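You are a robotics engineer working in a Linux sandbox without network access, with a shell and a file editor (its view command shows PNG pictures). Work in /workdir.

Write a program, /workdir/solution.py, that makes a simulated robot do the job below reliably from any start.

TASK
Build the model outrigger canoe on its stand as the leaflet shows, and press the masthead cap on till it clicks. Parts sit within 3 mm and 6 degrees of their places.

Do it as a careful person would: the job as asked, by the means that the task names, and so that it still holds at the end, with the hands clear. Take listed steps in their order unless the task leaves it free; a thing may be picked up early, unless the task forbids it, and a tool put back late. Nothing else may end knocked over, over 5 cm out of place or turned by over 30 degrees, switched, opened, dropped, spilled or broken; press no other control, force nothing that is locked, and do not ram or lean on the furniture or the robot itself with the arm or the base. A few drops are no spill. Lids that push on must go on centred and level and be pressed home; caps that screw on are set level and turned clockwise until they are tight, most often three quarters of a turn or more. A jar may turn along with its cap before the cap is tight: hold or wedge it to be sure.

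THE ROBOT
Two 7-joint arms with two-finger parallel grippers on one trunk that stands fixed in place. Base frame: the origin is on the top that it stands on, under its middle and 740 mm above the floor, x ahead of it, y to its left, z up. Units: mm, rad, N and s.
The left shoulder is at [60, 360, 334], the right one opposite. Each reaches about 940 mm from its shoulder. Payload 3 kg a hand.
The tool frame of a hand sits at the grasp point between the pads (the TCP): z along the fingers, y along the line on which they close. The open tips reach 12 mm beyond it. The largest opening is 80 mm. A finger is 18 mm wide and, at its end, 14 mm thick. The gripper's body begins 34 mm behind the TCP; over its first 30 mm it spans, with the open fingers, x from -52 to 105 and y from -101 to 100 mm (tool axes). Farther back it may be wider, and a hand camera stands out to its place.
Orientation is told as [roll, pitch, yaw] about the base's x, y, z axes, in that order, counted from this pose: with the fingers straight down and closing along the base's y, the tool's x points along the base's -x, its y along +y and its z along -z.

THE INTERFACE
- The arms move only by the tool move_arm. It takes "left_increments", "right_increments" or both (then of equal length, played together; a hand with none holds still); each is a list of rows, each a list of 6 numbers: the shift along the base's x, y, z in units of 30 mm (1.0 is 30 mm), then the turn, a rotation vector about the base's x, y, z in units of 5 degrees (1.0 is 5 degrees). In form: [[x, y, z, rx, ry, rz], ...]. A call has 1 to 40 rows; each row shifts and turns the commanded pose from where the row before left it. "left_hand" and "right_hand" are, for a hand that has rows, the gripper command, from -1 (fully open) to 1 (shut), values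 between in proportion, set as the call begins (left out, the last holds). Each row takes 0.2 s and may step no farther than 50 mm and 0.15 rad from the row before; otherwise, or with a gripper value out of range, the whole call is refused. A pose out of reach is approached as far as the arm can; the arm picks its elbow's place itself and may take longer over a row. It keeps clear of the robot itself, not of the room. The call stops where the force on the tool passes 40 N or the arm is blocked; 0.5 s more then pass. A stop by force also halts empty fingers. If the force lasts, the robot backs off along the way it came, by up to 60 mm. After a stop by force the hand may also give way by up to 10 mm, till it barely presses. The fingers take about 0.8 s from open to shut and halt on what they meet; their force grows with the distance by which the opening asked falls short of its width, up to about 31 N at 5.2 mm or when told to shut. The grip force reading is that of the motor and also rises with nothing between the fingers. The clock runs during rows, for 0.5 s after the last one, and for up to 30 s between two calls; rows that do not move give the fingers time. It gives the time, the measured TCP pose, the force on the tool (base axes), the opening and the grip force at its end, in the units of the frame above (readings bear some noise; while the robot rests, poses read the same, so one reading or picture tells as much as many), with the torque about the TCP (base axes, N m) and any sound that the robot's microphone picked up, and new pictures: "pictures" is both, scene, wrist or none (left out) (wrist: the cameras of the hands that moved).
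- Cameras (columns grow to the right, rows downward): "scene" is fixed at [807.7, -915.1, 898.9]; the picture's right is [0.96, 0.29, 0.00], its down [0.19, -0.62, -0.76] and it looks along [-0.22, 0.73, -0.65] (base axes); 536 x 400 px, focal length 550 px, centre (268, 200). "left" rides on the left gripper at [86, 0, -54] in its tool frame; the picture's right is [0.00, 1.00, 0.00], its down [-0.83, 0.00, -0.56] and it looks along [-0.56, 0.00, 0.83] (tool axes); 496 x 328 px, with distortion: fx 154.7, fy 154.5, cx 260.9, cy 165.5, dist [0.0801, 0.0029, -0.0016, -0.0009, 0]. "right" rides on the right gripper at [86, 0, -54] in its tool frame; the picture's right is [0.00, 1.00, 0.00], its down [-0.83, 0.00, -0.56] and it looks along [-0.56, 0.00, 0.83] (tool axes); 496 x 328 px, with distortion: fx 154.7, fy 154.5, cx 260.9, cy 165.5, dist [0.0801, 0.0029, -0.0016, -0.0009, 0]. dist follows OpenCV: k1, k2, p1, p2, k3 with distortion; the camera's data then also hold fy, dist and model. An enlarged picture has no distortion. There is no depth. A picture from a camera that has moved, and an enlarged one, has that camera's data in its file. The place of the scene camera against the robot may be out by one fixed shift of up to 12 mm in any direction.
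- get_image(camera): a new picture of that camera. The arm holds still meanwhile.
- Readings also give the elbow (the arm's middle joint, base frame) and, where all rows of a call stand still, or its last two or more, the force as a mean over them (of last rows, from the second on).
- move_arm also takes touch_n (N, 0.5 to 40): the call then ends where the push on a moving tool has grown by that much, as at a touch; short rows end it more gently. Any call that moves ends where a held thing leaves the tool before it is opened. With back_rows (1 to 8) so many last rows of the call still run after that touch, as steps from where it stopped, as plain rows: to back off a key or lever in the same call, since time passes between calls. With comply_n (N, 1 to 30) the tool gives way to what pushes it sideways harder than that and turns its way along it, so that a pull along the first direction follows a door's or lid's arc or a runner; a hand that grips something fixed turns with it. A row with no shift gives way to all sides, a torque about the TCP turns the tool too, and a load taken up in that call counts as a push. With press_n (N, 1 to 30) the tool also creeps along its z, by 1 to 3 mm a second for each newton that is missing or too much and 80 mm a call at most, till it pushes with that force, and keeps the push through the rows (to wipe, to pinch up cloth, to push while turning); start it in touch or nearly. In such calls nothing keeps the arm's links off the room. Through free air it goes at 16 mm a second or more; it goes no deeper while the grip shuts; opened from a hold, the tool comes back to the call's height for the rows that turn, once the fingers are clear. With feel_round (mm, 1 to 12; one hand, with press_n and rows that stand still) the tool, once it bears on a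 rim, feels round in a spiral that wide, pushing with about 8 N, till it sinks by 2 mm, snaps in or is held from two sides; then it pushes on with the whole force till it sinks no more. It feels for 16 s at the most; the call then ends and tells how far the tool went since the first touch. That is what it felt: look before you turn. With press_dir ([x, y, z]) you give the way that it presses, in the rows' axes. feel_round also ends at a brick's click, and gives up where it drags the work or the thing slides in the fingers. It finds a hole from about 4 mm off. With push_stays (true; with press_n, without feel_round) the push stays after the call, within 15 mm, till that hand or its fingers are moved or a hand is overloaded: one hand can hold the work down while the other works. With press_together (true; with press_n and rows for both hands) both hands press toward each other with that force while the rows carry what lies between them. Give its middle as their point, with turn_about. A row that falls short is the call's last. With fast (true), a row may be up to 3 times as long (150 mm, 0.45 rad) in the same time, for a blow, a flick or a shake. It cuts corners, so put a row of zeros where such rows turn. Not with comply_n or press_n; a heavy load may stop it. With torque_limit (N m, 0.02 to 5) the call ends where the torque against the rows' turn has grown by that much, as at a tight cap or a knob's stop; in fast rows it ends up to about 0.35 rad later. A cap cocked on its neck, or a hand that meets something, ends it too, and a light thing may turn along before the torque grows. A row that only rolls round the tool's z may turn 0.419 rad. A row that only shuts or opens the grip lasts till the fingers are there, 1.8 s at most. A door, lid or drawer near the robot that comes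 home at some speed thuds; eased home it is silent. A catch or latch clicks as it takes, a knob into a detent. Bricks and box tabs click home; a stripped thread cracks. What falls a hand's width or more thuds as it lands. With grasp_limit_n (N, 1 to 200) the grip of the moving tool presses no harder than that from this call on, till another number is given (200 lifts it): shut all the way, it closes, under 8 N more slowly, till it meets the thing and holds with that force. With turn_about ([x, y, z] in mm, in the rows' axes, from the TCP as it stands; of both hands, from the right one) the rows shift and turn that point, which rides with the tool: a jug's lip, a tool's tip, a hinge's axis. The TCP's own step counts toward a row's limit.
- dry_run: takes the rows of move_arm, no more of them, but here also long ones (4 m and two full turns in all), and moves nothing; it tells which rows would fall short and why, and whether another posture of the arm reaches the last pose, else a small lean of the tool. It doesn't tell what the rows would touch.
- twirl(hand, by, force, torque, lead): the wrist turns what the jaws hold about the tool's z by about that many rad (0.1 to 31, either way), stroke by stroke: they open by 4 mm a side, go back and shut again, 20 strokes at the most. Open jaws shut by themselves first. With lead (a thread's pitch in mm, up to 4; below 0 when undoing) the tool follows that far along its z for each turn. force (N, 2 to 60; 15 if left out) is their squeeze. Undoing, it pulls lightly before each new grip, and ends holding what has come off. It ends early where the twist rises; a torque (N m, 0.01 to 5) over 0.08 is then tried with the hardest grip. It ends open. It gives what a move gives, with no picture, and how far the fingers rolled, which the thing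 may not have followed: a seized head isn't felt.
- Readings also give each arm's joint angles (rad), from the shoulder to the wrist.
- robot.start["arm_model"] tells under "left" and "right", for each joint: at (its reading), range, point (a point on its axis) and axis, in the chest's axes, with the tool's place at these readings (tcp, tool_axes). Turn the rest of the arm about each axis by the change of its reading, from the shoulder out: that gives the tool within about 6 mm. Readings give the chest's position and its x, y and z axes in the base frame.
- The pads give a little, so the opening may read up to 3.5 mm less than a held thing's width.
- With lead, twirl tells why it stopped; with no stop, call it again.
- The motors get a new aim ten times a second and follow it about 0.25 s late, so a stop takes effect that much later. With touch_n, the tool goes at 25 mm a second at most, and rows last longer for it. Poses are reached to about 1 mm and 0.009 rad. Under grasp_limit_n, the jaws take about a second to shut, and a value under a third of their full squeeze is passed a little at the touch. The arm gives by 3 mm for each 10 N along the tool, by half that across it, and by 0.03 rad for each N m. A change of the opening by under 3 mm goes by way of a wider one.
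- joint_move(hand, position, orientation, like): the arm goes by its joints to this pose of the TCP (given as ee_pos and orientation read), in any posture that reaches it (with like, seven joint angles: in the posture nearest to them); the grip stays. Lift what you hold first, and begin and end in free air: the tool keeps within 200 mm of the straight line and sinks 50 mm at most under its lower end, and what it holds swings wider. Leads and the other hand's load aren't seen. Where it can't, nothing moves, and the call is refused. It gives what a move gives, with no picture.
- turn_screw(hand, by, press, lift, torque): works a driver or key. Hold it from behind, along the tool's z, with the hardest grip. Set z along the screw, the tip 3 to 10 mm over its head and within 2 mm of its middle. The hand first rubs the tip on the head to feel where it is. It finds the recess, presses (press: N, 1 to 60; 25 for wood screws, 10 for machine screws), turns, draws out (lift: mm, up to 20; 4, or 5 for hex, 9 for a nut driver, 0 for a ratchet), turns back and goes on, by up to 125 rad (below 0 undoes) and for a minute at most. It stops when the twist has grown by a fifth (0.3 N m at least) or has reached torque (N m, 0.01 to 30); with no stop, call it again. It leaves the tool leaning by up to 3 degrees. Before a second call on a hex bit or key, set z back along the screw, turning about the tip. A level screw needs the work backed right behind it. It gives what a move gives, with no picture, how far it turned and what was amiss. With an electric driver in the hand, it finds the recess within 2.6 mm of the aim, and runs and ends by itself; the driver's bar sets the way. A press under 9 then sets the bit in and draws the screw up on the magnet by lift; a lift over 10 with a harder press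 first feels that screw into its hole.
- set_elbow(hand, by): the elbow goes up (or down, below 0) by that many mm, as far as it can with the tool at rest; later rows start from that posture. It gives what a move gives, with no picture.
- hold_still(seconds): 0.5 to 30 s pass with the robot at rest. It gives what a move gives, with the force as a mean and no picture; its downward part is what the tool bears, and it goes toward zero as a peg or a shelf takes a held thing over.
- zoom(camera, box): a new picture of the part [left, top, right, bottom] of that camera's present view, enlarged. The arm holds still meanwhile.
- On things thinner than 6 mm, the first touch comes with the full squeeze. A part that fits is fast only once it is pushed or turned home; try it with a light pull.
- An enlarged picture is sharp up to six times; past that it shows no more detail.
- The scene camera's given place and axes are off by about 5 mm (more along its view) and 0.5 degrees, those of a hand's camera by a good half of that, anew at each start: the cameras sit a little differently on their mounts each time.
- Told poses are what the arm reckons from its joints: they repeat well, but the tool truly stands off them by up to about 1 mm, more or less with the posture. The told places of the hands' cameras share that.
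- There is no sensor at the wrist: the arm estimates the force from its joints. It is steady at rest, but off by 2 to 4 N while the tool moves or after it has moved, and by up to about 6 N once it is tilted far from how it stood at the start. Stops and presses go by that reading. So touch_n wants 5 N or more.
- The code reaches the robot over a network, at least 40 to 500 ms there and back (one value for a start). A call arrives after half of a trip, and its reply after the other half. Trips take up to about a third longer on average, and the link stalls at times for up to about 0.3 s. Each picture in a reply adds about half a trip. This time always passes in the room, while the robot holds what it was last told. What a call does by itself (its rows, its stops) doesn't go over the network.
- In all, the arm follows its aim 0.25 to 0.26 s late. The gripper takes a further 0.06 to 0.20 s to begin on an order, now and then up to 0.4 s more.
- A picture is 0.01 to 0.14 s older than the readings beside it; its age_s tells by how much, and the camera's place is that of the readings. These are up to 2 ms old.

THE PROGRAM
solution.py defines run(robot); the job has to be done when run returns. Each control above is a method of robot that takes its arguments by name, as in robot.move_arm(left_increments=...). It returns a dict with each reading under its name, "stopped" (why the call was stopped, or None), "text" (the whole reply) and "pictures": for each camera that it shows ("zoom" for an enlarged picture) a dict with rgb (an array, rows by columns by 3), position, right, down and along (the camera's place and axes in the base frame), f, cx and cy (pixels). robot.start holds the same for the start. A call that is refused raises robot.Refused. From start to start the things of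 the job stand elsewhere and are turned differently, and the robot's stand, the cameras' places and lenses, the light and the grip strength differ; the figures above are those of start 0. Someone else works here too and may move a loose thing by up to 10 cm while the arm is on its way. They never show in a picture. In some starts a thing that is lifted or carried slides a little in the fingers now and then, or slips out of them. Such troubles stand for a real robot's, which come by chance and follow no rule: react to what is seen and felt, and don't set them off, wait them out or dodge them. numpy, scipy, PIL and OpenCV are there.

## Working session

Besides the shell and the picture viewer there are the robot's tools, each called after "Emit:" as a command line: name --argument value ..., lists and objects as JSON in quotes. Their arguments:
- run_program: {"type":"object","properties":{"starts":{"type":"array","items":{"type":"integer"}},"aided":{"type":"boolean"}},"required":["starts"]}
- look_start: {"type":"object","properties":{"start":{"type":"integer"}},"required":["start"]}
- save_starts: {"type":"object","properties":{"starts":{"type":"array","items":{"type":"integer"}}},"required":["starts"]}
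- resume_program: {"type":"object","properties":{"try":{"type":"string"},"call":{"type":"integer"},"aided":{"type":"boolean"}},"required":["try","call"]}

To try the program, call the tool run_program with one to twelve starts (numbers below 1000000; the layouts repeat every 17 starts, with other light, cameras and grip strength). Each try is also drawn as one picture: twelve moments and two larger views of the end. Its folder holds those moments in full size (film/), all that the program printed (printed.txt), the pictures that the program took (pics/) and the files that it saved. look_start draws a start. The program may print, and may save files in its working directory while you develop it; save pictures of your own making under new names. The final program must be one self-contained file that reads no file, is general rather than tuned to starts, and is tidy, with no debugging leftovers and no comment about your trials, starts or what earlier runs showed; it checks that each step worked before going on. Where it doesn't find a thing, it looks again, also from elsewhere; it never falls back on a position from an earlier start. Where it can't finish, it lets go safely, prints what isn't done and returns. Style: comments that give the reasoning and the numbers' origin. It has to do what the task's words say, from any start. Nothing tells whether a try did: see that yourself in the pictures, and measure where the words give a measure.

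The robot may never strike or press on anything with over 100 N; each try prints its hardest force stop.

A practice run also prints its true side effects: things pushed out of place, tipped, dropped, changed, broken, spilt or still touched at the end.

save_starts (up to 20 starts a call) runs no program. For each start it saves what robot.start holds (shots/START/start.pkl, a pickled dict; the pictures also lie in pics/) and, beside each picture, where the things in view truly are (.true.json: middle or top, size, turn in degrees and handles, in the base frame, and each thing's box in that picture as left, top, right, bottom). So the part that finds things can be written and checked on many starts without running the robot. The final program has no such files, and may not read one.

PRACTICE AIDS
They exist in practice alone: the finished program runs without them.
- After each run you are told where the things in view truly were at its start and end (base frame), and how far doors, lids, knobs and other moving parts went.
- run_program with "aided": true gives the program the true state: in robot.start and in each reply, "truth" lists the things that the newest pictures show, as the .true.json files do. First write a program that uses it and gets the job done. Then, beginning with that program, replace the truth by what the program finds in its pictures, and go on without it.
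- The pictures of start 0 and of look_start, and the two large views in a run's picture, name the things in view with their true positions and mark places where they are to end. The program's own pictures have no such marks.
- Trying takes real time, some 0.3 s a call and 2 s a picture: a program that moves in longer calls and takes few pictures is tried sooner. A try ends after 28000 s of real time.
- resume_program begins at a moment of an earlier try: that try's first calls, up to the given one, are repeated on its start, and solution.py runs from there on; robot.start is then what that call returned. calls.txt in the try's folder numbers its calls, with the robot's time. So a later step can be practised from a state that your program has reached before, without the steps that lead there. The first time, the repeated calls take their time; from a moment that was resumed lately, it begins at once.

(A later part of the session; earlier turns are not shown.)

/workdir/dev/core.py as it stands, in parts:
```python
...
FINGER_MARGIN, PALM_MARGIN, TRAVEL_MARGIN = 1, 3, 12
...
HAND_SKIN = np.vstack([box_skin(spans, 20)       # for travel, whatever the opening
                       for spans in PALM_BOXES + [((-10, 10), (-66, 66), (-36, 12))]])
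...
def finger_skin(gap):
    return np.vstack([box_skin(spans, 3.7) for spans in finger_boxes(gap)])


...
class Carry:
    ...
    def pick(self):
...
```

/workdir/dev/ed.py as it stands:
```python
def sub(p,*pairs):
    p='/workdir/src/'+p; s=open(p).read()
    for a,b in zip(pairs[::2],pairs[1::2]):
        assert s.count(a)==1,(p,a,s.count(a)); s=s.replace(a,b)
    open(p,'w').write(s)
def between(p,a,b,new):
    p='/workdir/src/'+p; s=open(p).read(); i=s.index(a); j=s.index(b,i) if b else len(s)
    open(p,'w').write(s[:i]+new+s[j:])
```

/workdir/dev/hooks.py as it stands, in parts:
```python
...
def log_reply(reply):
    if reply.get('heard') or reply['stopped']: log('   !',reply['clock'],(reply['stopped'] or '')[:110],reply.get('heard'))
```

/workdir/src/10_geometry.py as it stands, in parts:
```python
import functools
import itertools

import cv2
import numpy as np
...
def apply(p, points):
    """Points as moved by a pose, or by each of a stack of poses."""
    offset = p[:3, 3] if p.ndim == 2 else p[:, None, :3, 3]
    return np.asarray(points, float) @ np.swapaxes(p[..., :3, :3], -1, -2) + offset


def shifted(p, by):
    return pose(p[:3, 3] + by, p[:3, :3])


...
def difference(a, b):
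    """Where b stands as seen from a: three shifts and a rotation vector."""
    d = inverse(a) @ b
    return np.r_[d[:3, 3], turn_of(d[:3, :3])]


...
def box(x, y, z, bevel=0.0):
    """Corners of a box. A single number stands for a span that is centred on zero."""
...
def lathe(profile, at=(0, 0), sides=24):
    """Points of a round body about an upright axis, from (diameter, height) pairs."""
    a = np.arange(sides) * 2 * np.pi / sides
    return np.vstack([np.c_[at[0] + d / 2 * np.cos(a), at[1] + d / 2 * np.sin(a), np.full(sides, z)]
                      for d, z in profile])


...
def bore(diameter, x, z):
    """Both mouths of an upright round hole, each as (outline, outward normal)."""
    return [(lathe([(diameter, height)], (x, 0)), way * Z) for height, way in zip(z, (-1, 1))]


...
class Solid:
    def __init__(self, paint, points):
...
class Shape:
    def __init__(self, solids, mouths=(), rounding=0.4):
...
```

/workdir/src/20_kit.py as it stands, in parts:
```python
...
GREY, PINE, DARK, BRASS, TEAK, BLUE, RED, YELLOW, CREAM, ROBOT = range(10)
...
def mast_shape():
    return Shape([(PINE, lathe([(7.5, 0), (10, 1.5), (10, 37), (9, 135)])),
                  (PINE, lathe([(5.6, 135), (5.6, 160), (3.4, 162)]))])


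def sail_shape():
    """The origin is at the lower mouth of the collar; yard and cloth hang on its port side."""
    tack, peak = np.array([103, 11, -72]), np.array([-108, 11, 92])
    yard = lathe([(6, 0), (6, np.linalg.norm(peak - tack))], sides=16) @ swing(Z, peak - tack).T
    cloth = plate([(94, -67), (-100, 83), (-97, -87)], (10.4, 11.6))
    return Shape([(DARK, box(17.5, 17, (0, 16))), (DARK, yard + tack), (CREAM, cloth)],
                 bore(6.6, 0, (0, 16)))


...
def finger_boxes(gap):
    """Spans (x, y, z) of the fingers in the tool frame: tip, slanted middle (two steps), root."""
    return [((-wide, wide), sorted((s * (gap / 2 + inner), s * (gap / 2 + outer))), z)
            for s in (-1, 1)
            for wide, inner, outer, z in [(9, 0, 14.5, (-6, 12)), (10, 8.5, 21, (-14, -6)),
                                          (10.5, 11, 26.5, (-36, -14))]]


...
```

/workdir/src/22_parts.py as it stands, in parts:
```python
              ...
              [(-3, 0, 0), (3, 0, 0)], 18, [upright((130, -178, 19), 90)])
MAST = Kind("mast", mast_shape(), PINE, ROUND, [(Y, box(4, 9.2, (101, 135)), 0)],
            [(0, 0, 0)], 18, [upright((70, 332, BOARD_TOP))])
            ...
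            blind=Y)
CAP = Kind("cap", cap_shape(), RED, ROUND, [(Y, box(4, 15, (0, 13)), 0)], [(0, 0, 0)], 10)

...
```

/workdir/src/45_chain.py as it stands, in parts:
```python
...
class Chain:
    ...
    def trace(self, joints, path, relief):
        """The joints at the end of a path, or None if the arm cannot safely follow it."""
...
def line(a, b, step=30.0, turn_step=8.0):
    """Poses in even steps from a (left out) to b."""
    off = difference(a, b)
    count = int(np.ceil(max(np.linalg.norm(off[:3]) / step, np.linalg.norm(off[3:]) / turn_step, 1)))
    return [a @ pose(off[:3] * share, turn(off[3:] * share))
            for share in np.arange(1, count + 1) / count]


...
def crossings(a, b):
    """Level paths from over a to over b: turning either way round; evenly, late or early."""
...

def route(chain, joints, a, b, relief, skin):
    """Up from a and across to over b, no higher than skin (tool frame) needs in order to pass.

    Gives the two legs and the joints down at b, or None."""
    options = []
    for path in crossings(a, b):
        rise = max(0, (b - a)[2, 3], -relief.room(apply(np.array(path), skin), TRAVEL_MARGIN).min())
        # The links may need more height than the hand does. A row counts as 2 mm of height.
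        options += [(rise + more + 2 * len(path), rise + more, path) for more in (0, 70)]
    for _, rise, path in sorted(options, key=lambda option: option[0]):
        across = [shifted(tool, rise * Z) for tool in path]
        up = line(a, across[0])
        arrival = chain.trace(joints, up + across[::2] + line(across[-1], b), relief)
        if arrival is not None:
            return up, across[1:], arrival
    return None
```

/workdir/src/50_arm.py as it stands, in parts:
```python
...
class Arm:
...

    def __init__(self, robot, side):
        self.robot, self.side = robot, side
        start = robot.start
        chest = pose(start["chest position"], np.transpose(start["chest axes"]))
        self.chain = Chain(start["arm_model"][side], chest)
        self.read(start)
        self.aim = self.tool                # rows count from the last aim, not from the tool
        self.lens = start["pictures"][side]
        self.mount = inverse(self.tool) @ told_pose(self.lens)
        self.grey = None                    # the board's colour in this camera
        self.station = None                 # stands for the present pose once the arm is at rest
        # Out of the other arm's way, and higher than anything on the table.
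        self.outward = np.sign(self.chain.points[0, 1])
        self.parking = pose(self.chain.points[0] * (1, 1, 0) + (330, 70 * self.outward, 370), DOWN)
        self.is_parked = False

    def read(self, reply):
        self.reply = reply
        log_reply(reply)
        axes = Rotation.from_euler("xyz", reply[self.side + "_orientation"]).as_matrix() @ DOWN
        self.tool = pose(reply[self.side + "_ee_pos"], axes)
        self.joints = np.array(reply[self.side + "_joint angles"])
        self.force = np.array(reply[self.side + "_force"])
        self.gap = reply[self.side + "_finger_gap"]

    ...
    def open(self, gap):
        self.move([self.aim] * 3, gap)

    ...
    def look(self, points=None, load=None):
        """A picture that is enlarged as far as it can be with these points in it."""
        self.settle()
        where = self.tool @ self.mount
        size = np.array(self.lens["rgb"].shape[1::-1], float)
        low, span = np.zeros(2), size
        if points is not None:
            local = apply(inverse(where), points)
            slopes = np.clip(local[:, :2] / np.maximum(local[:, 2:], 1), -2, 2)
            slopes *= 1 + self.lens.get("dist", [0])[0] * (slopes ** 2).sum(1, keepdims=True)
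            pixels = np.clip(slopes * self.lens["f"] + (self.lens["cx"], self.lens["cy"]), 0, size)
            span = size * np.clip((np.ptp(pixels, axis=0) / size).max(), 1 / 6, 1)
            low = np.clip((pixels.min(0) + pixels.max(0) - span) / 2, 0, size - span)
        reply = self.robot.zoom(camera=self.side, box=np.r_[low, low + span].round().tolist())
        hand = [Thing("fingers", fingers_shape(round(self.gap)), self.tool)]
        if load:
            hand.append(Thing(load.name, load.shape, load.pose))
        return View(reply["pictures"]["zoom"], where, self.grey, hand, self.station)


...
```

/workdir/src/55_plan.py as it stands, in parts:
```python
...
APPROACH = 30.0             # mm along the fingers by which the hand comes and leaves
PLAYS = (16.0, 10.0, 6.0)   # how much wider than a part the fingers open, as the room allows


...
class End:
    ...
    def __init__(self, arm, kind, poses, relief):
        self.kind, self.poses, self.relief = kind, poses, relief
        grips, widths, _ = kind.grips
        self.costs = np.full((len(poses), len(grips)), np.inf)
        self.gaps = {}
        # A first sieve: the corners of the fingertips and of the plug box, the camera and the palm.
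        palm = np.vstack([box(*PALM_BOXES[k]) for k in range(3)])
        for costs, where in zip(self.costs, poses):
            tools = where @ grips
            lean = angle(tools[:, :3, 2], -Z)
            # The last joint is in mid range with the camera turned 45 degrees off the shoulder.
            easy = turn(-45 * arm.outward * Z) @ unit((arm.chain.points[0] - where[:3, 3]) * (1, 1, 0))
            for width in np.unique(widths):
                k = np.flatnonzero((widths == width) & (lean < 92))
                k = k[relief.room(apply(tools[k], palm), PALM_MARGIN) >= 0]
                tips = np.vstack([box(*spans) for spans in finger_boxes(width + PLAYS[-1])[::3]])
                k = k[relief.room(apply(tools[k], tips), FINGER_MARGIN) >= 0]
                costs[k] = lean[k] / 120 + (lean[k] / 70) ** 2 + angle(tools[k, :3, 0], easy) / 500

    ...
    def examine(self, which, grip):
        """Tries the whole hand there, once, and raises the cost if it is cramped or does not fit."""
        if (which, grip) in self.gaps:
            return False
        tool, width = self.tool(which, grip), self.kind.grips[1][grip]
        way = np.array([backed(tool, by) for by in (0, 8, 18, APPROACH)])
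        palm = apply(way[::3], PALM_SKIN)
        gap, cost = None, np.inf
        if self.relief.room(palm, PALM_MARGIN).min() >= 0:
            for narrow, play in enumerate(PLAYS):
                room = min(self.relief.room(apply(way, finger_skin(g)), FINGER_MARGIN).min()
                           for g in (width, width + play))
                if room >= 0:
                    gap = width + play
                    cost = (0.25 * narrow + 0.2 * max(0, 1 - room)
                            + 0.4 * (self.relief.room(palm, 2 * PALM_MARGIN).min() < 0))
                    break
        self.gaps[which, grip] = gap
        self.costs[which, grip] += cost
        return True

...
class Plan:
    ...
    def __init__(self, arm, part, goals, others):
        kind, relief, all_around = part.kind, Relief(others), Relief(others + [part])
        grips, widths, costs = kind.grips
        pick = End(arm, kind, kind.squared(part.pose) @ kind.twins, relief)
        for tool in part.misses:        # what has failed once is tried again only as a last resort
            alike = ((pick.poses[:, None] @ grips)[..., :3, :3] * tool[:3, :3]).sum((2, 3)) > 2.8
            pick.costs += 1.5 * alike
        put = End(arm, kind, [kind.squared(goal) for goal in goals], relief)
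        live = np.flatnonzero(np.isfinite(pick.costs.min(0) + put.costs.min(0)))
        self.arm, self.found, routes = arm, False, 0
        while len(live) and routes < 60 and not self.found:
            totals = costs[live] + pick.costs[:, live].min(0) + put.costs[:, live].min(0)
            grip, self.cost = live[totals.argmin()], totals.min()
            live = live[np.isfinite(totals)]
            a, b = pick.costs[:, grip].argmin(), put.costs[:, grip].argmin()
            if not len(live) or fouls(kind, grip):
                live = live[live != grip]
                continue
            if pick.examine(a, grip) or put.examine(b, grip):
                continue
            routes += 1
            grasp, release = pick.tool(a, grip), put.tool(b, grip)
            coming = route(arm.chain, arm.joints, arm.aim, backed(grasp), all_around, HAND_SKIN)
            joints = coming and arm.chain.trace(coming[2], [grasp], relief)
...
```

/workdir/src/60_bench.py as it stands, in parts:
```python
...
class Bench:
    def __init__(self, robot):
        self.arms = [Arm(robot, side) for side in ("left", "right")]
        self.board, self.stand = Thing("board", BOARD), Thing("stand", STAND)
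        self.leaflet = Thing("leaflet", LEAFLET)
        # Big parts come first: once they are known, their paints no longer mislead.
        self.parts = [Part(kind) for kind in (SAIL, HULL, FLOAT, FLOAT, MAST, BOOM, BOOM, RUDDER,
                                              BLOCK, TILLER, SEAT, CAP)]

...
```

View /workdir/pics/a.png

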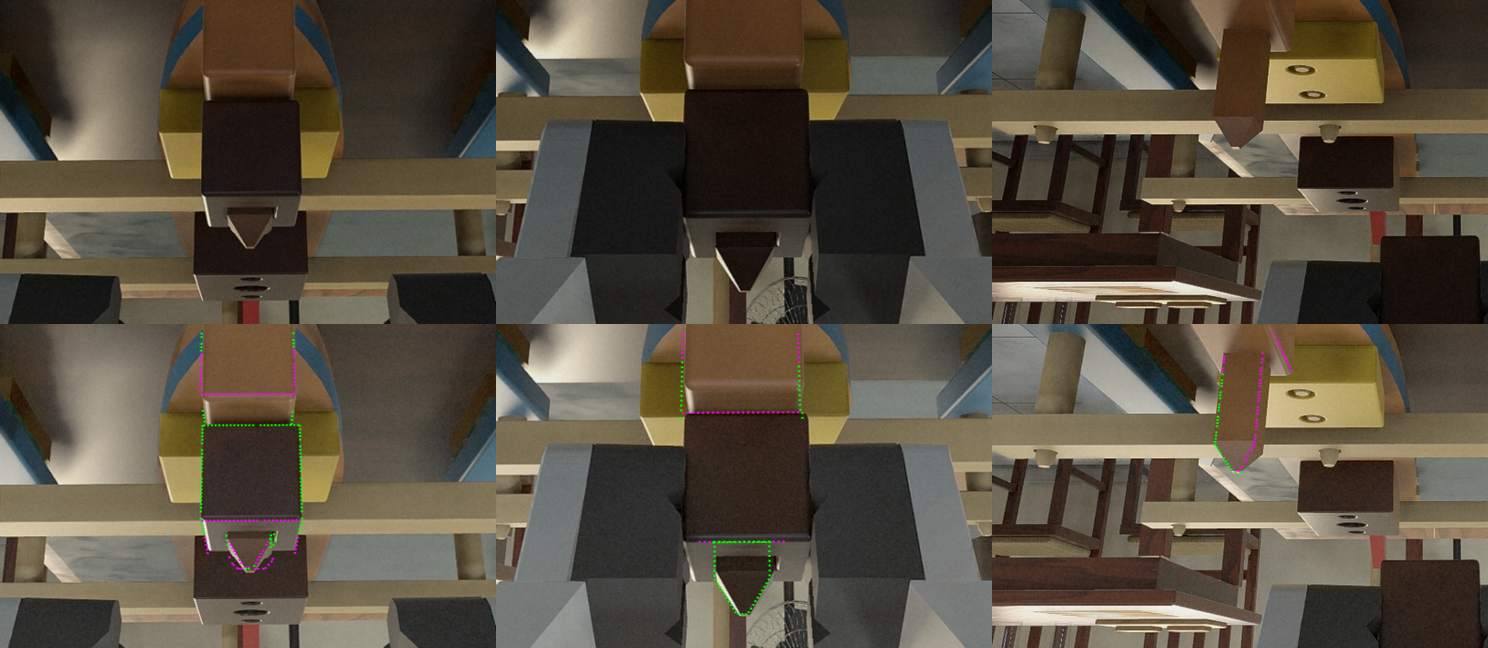

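```bash
cd /workdir && cat > /tmp/e.py <<'E'
exec(open('/workdir/dev/ed.py').read())
sub('20_kit.py',
'''    return Shape([(PINE, lathe([(7.5, 0), (10, 1.5), (10, 37), (9, 135)])),
                  (PINE, lathe([(5.6, 135), (5.6, 160), (3.4, 162)]))])''',
'''    return Shape([(PINE, lathe([(7.5, 0), (10, 1.5), (10, 37), (9.3, 135)])),
                  (PINE, lathe([(5.7, 135), (5.7, 159.5), (3.5, 162)]))])''',
'''                 bore(6.6, 0, (0, 16)))''','''                 bore(6.6, 0, (0, 16)), 1.0)''')
sub('22_parts.py','box(4, 9.2, (101, 135))','box(4, 9.4, (101, 135))','[(0, 0, 0)], 10)','[(0, 0, 0)], 11)')

between('45_chain.py','def route(',None,'''def route(chain, joints, a, b, relief, skin):
    """Up from a and across to over b, no higher than skin (tool frame) needs in order to pass.

    Gives the two legs and the joints down at b, or None."""
    # Someone may have moved a loose part into the way. An empty hand passes over all of them, a
    # load only over the small ones: it is kept low, so that it has less far to fall.
    floor = 80 if skin is HAND_SKIN else 38
    options = []
    for path in crossings(a, b):
        points = apply(np.array(path), skin)
        needs = np.maximum(-relief.room(points, TRAVEL_MARGIN), floor - points[..., 2].min(1))
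        needs[-1] = max(needs[-1], (b - a)[2, 3])
        # It climbs by 36 mm a row at most, two rows ahead of the need, and never sinks on the way.
        rows = np.arange(len(path))
        rises = (needs - 36 * np.maximum(0, rows - rows[:, None] - 2)).max(1).clip(0)
        # The links may need more height than the hand does. A row counts as 2 mm of height.
        options += [(rises[-1] + more + 2 * len(path), rises + more, path) for more in (0, 70)]
    for _, rises, path in sorted(options, key=lambda option: option[0]):
        across = [shifted(tool, rise * Z) for tool, rise in zip(path, rises)]
        up = line(a, across[0])
        arrival = chain.trace(joints, up + across[::2] + line(across[-1], b), relief)
        if arrival is not None:
            return up, across[1:], arrival
    return None


''')

sub('55_plan.py',
'''PLAYS = (16.0, 10.0, 6.0)   # how much wider than a part the fingers open, as the room allows
''','''# How much wider than a part the fingers open, the room that they then keep beside them, the cost.
PLAYS = [(16.0, 4, 0.0), (10.0, 3, 0.25), (7.0, 2, 0.6), (6.0, 1, 1.2)]
LEAST_PLAY = PLAYS[-1][0]
''',
'finger_boxes(width + PLAYS[-1])','finger_boxes(width + LEAST_PLAY)',
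'''            for narrow, play in enumerate(PLAYS):
                room = min(self.relief.room(apply(way, finger_skin(g)), FINGER_MARGIN).min()
                           for g in (width, width + play))
                if room >= 0:
                    gap = width + play
                    cost = (0.25 * narrow + 0.2 * max(0, 1 - room)
''','''            for play, beside, cramped in PLAYS:
                room = min(self.relief.room(apply(way, finger_skin(g)), margin).min() + margin
                           for g, margin in ((width, FINGER_MARGIN), (width + play, beside)))
                if room >= FINGER_MARGIN:
                    gap = width + play
                    cost = (cramped + 0.2 * max(0, 2 * FINGER_MARGIN - room)
''',
'''        live = np.flatnonzero(np.isfinite(pick.costs.min(0) + put.costs.min(0)))
''','''        live = np.flatnonzero(np.isfinite(pick.costs.min(0) + put.costs.min(0)))
        # Where it makes no other difference, the part is turned as little as it can be.
        turning = np.array([[np.linalg.norm(difference(a, b)[3:]) / 400 for b in put.poses]
                            for a in pick.poses])
''',
'''            a, b = pick.costs[:, grip].argmin(), put.costs[:, grip].argmin()
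''','''            pairs = pick.costs[:, None, grip] + put.costs[:, grip] + turning
            a, b = np.unravel_index(pairs.argmin(), pairs.shape)
''')

sub('50_arm.py',
'''    def __init__(self, robot, side):
        self.robot, self.side = robot, side
''','''    def __init__(self, robot, side, sounds):
        self.robot, self.side = robot, side
        self.sounds = sounds                # all that the microphone has picked up, word by word
''',
'''    def read(self, reply):
        self.reply = reply
        log_reply(reply)
''','''    def listen(self, reply):
        self.sounds += re.findall(r"\\w+", str(reply.get("heard") or ""))
        log_reply(reply)
        return reply

    def read(self, reply):
        self.reply = self.listen(reply)
''',
'''        reply = self.robot.zoom(camera=self.side, box=np.r_[low, low + span].round().tolist())
''','''        corners = np.r_[low, low + span].round().tolist()
        reply = self.listen(self.robot.zoom(camera=self.side, box=corners))
''')
sub('10_geometry.py','import itertools\n','import itertools\nimport re\n')
sub('60_bench.py','''        self.arms = [Arm(robot, side) for side in ("left", "right")]
''','''        self.sounds = []
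        self.arms = [Arm(robot, side, self.sounds) for side in ("left", "right")]
''')
E
python3 /tmp/e.py; sed -i "s/if reply.get('heard') or reply\['stopped'\]: log('   !',reply\['clock'\],(reply\['stopped'\] or '')/if reply.get('heard') or reply.get('stopped'): log('   !',reply.get('clock'),(reply.get('stopped') or '')/" dev/hooks.py; ./build.sh; tail -2 dev/hooks.py; grep -h '  !' runs/01[3-6]*/log.txt | cut -c1-200 | sed 's/[0-9.]\+/N/g' | sort | uniq -c
```

```text
def log_reply(reply):
    if reply.get('heard') or reply.get('stopped'): log('   !',reply.get('clock'),(reply.get('stopped') or '')[:110],reply.get('heard'))
      1    ! N  heard': 'pop'
      3    ! N  heard': 'snap'
      2    ! N  {'left_mean force': [-N, -N, -N], 'right_mean force': [-N, N, N], "left joints allow a turn about the tool's z of": [N, -N]}
      2    ! N  {'left_mean force': [-N, -N, -N], 'right_mean force': [-N, N, N]}
      1    ! N  {'left_mean force': [-N, -N, -N], 'right_mean force': [N, -N, N], "left joints allow a turn about the tool's z of": [N, -N]}
      1    ! N  {'left_mean force': [-N, -N, -N], 'right_mean force': [N, -N, N]}
      1    ! N  {'left_mean force': [-N, -N, -N], 'right_mean force': [N, N, -N], "left joints allow a turn about the tool's z of": [N, -N]}
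      1    ! N  {'left_mean force': [-N, -N, -N], 'right_mean force': [N, N, -N]}
      4    ! N  {'left_mean force': [-N, -N, -N], 'right_mean force': [N, N, N], "left joints allow a turn about the tool's z of": [N, -N]}
      1    ! N  {'left_mean force': [-N, -N, -N], 'right_mean force': [N, N, N], "right joints allow a turn about the tool's z of": [N, -N]}
      1    ! N  {'left_mean force': [-N, -N, -N], 'right_mean force': [N, N, N]}
      2    ! N  {'left_mean force': [-N, -N, N], 'right_mean force': [-N, -N, -N], "right joints allow a turn about the tool's z of": [N, -N]}
      1    ! N  {'left_mean force': [-N, -N, N], 'right_mean force': [-N, -N, -N]}
      1    ! N  {'left_mean force': [-N, -N, N], 'right_mean force': [-N, N, -N], "left joints allow a turn about the tool's z of": [N, -N]}
      2    ! N  {'left_mean force': [-N, -N, N], 'right_mean force': [-N, N, N], "left joints allow a turn about the tool's z of": [N, -N]}
      2    ! N  {'left_mean force': [-N, -N, N], 'right_mean force': [-N, N, N], "right joints allow a turn about the tool's z of": [N, -N]}
      5    ! N  {'left_mean force': [-N, -N, N], 'right_mean force': [-N, N, N]}
      1    ! N  {'left_mean force': [-N, -N, N], 'right_mean force': [N, -N, -N], "left joints allow a turn about the tool's z of": [N, -N]}
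      1    ! N  {'left_mean force': [-N, -N, N], 'right_mean force': [N, -N, -N], "right joints allow a turn about the tool's z of": [N, -N]}
      1    ! N  {'left_mean force': [-N, -N, N], 'right_mean force': [N, -N, N], "left joints allow a turn about the tool's z of": [N, -N]}
      1    ! N  {'left_mean force': [-N, -N, N], 'right_mean force': [N, -N, N], "right joints allow a turn about the tool's z of": [N, -N]}
      1    ! N  {'left_mean force': [-N, -N, N], 'right_mean force': [N, -N, N]}
      1    ! N  {'left_mean force': [-N, -N, N], 'right_mean force': [N, N, -N], "right joints allow a turn about the tool's z of": [N, -N]}
      3    ! N  {'left_mean force': [-N, -N, N], 'right_mean force': [N, N, -N]}
      2    ! N  {'left_mean force': [-N, -N, N], 'right_mean force': [N, N, N], "right joints allow a turn about the tool's z of": [N, -N]}
      1    ! N  {'left_mean force': [-N, -N, N], 'right_mean force': [N, N, N]}
      1    ! N  {'left_mean force': [-N, N, -N], 'right_mean force': [-N, N, -N]}
      1    ! N  {'left_mean force': [-N, N, -N], 'right_mean force': [N, -N, N], "left joints allow a turn about the tool's z of": [N, -N]}
      1    ! N  {'left_mean force': [-N, N, -N], 'right_mean force': [N, N, -N], "left joints allow a turn about the tool's z of": [N, -N]}
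      1    ! N  {'left_mean force': [-N, N, -N], 'right_mean force': [N, N, -N]}
      1    ! N  {'left_mean force': [-N, N, N], 'right_mean force': [-N, -N, N], "left joints allow a turn about the tool's z of": [N, -N]}
      1    ! N  {'left_mean force': [-N, N, N], 'right_mean force': [-N, N, -N], "left joints allow a turn about the tool's z of": [N, -N]}
      3    ! N  {'left_mean force': [-N, N, N], 'right_mean force': [-N, N, -N], "right joints allow a turn about the tool's z of": [N, -N]}
      3    ! N  {'left_mean force': [-N, N, N], 'right_mean force': [-N, N, -N]}
      3    ! N  {'left_mean force': [-N, N, N], 'right_mean force': [N, N, -N], "left joints allow a turn about the tool's z of": [N, -N]}
      5    ! N  {'left_mean force': [-N, N, N], 'right_mean force': [N, N, -N], "right joints allow a turn about the tool's z of": [N, -N]}
      5    ! N  {'left_mean force': [-N, N, N], 'right_mean force': [N, N, -N]}
      1    ! N  {'left_mean force': [-N, N, N], 'right_mean force': [N, N, N], "left joints allow a turn about the tool's z of": [N, -N]}
      1    ! N  {'left_mean force': [N, -N, -N], 'right_mean force': [-N, -N, N], "left joints allow a turn about the tool's z of": [N, -N]}
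      1    ! N  {'left_mean force': [N, -N, -N], 'right_mean force': [-N, -N, N]}
      1    ! N  {'left_mean force': [N, -N, -N], 'right_mean force': [-N, N, N]}
      1    ! N  {'left_mean force': [N, -N, -N], 'right_mean force': [N, -N, N], "right joints allow a turn about the tool's z of": [N, -N]}
      3    ! N  {'left_mean force': [N, -N, N], 'right_mean force': [-N, -N, -N], "right joints allow a turn about the tool's z of": [N, -N]}
      1    ! N  {'left_mean force': [N, -N, N], 'right_mean force': [-N, -N, N], "left joints allow a turn about the tool's z of": [N, -N]}
      1    ! N  {'left_mean force': [N, -N, N], 'right_mean force': [-N, -N, N], "right joints allow a turn about the tool's z of": [N, -N]}
      1    ! N  {'left_mean force': [N, -N, N], 'right_mean force': [-N, N, -N], "left joints allow a turn about the tool's z of": [N, -N]}
      2    ! N  {'left_mean force': [N, -N, N], 'right_mean force': [-N, N, -N], "right joints allow a turn about the tool's z of": [N, -N]}
      3    ! N  {'left_mean force': [N, -N, N], 'right_mean force': [-N, N, -N]}
      1    ! N  {'left_mean force': [N, -N, N], 'right_mean force': [-N, N, N], "left joints allow a turn about the tool's z of": [N, -N]}
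      1    ! N  {'left_mean force': [N, -N, N], 'right_mean force': [-N, N, N], "right joints allow a turn about the tool's z of": [N, -N]}
      3    ! N  {'left_mean force': [N, -N, N], 'right_mean force': [-N, N, N]}
      1    ! N  {'left_mean force': [N, -N, N], 'right_mean force': [N, -N, -N], "right joints allow a turn about the tool's z of": [N, -N]}
      1    ! N  {'left_mean force': [N, -N, N], 'right_mean force': [N, -N, N], "left joints allow a turn about the tool's z of": [N, -N]}
      1    ! N  {'left_mean force': [N, -N, N], 'right_mean force': [N, -N, N]}
      1    ! N  {'left_mean force': [N, -N, N], 'right_mean force': [N, N, N]}
      1    ! N  {'left_mean force': [N, N, N], 'right_mean force': [-N, N, -N], "left joints allow a turn about the tool's z of": [N, -N]}
      1    ! N  {'left_mean force': [N, N, N], 'right_mean force': [-N, N, -N]}
      1    ! N stopped in row N (left hand): the force on the tool changed by as much as was asked; the commanded pose now li 
      1    ! N stopped in row N (right hand): it sank and bears again, or is held from two sides; the commanded pose is now t 
      1    ! N stopped in row N (right hand): the force on the tool changed by as much as was asked; the commanded pose now  
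      3    ! N stopped in row N (right hand): the force on the tool changed by as much as was asked; the commanded pose now l 
```

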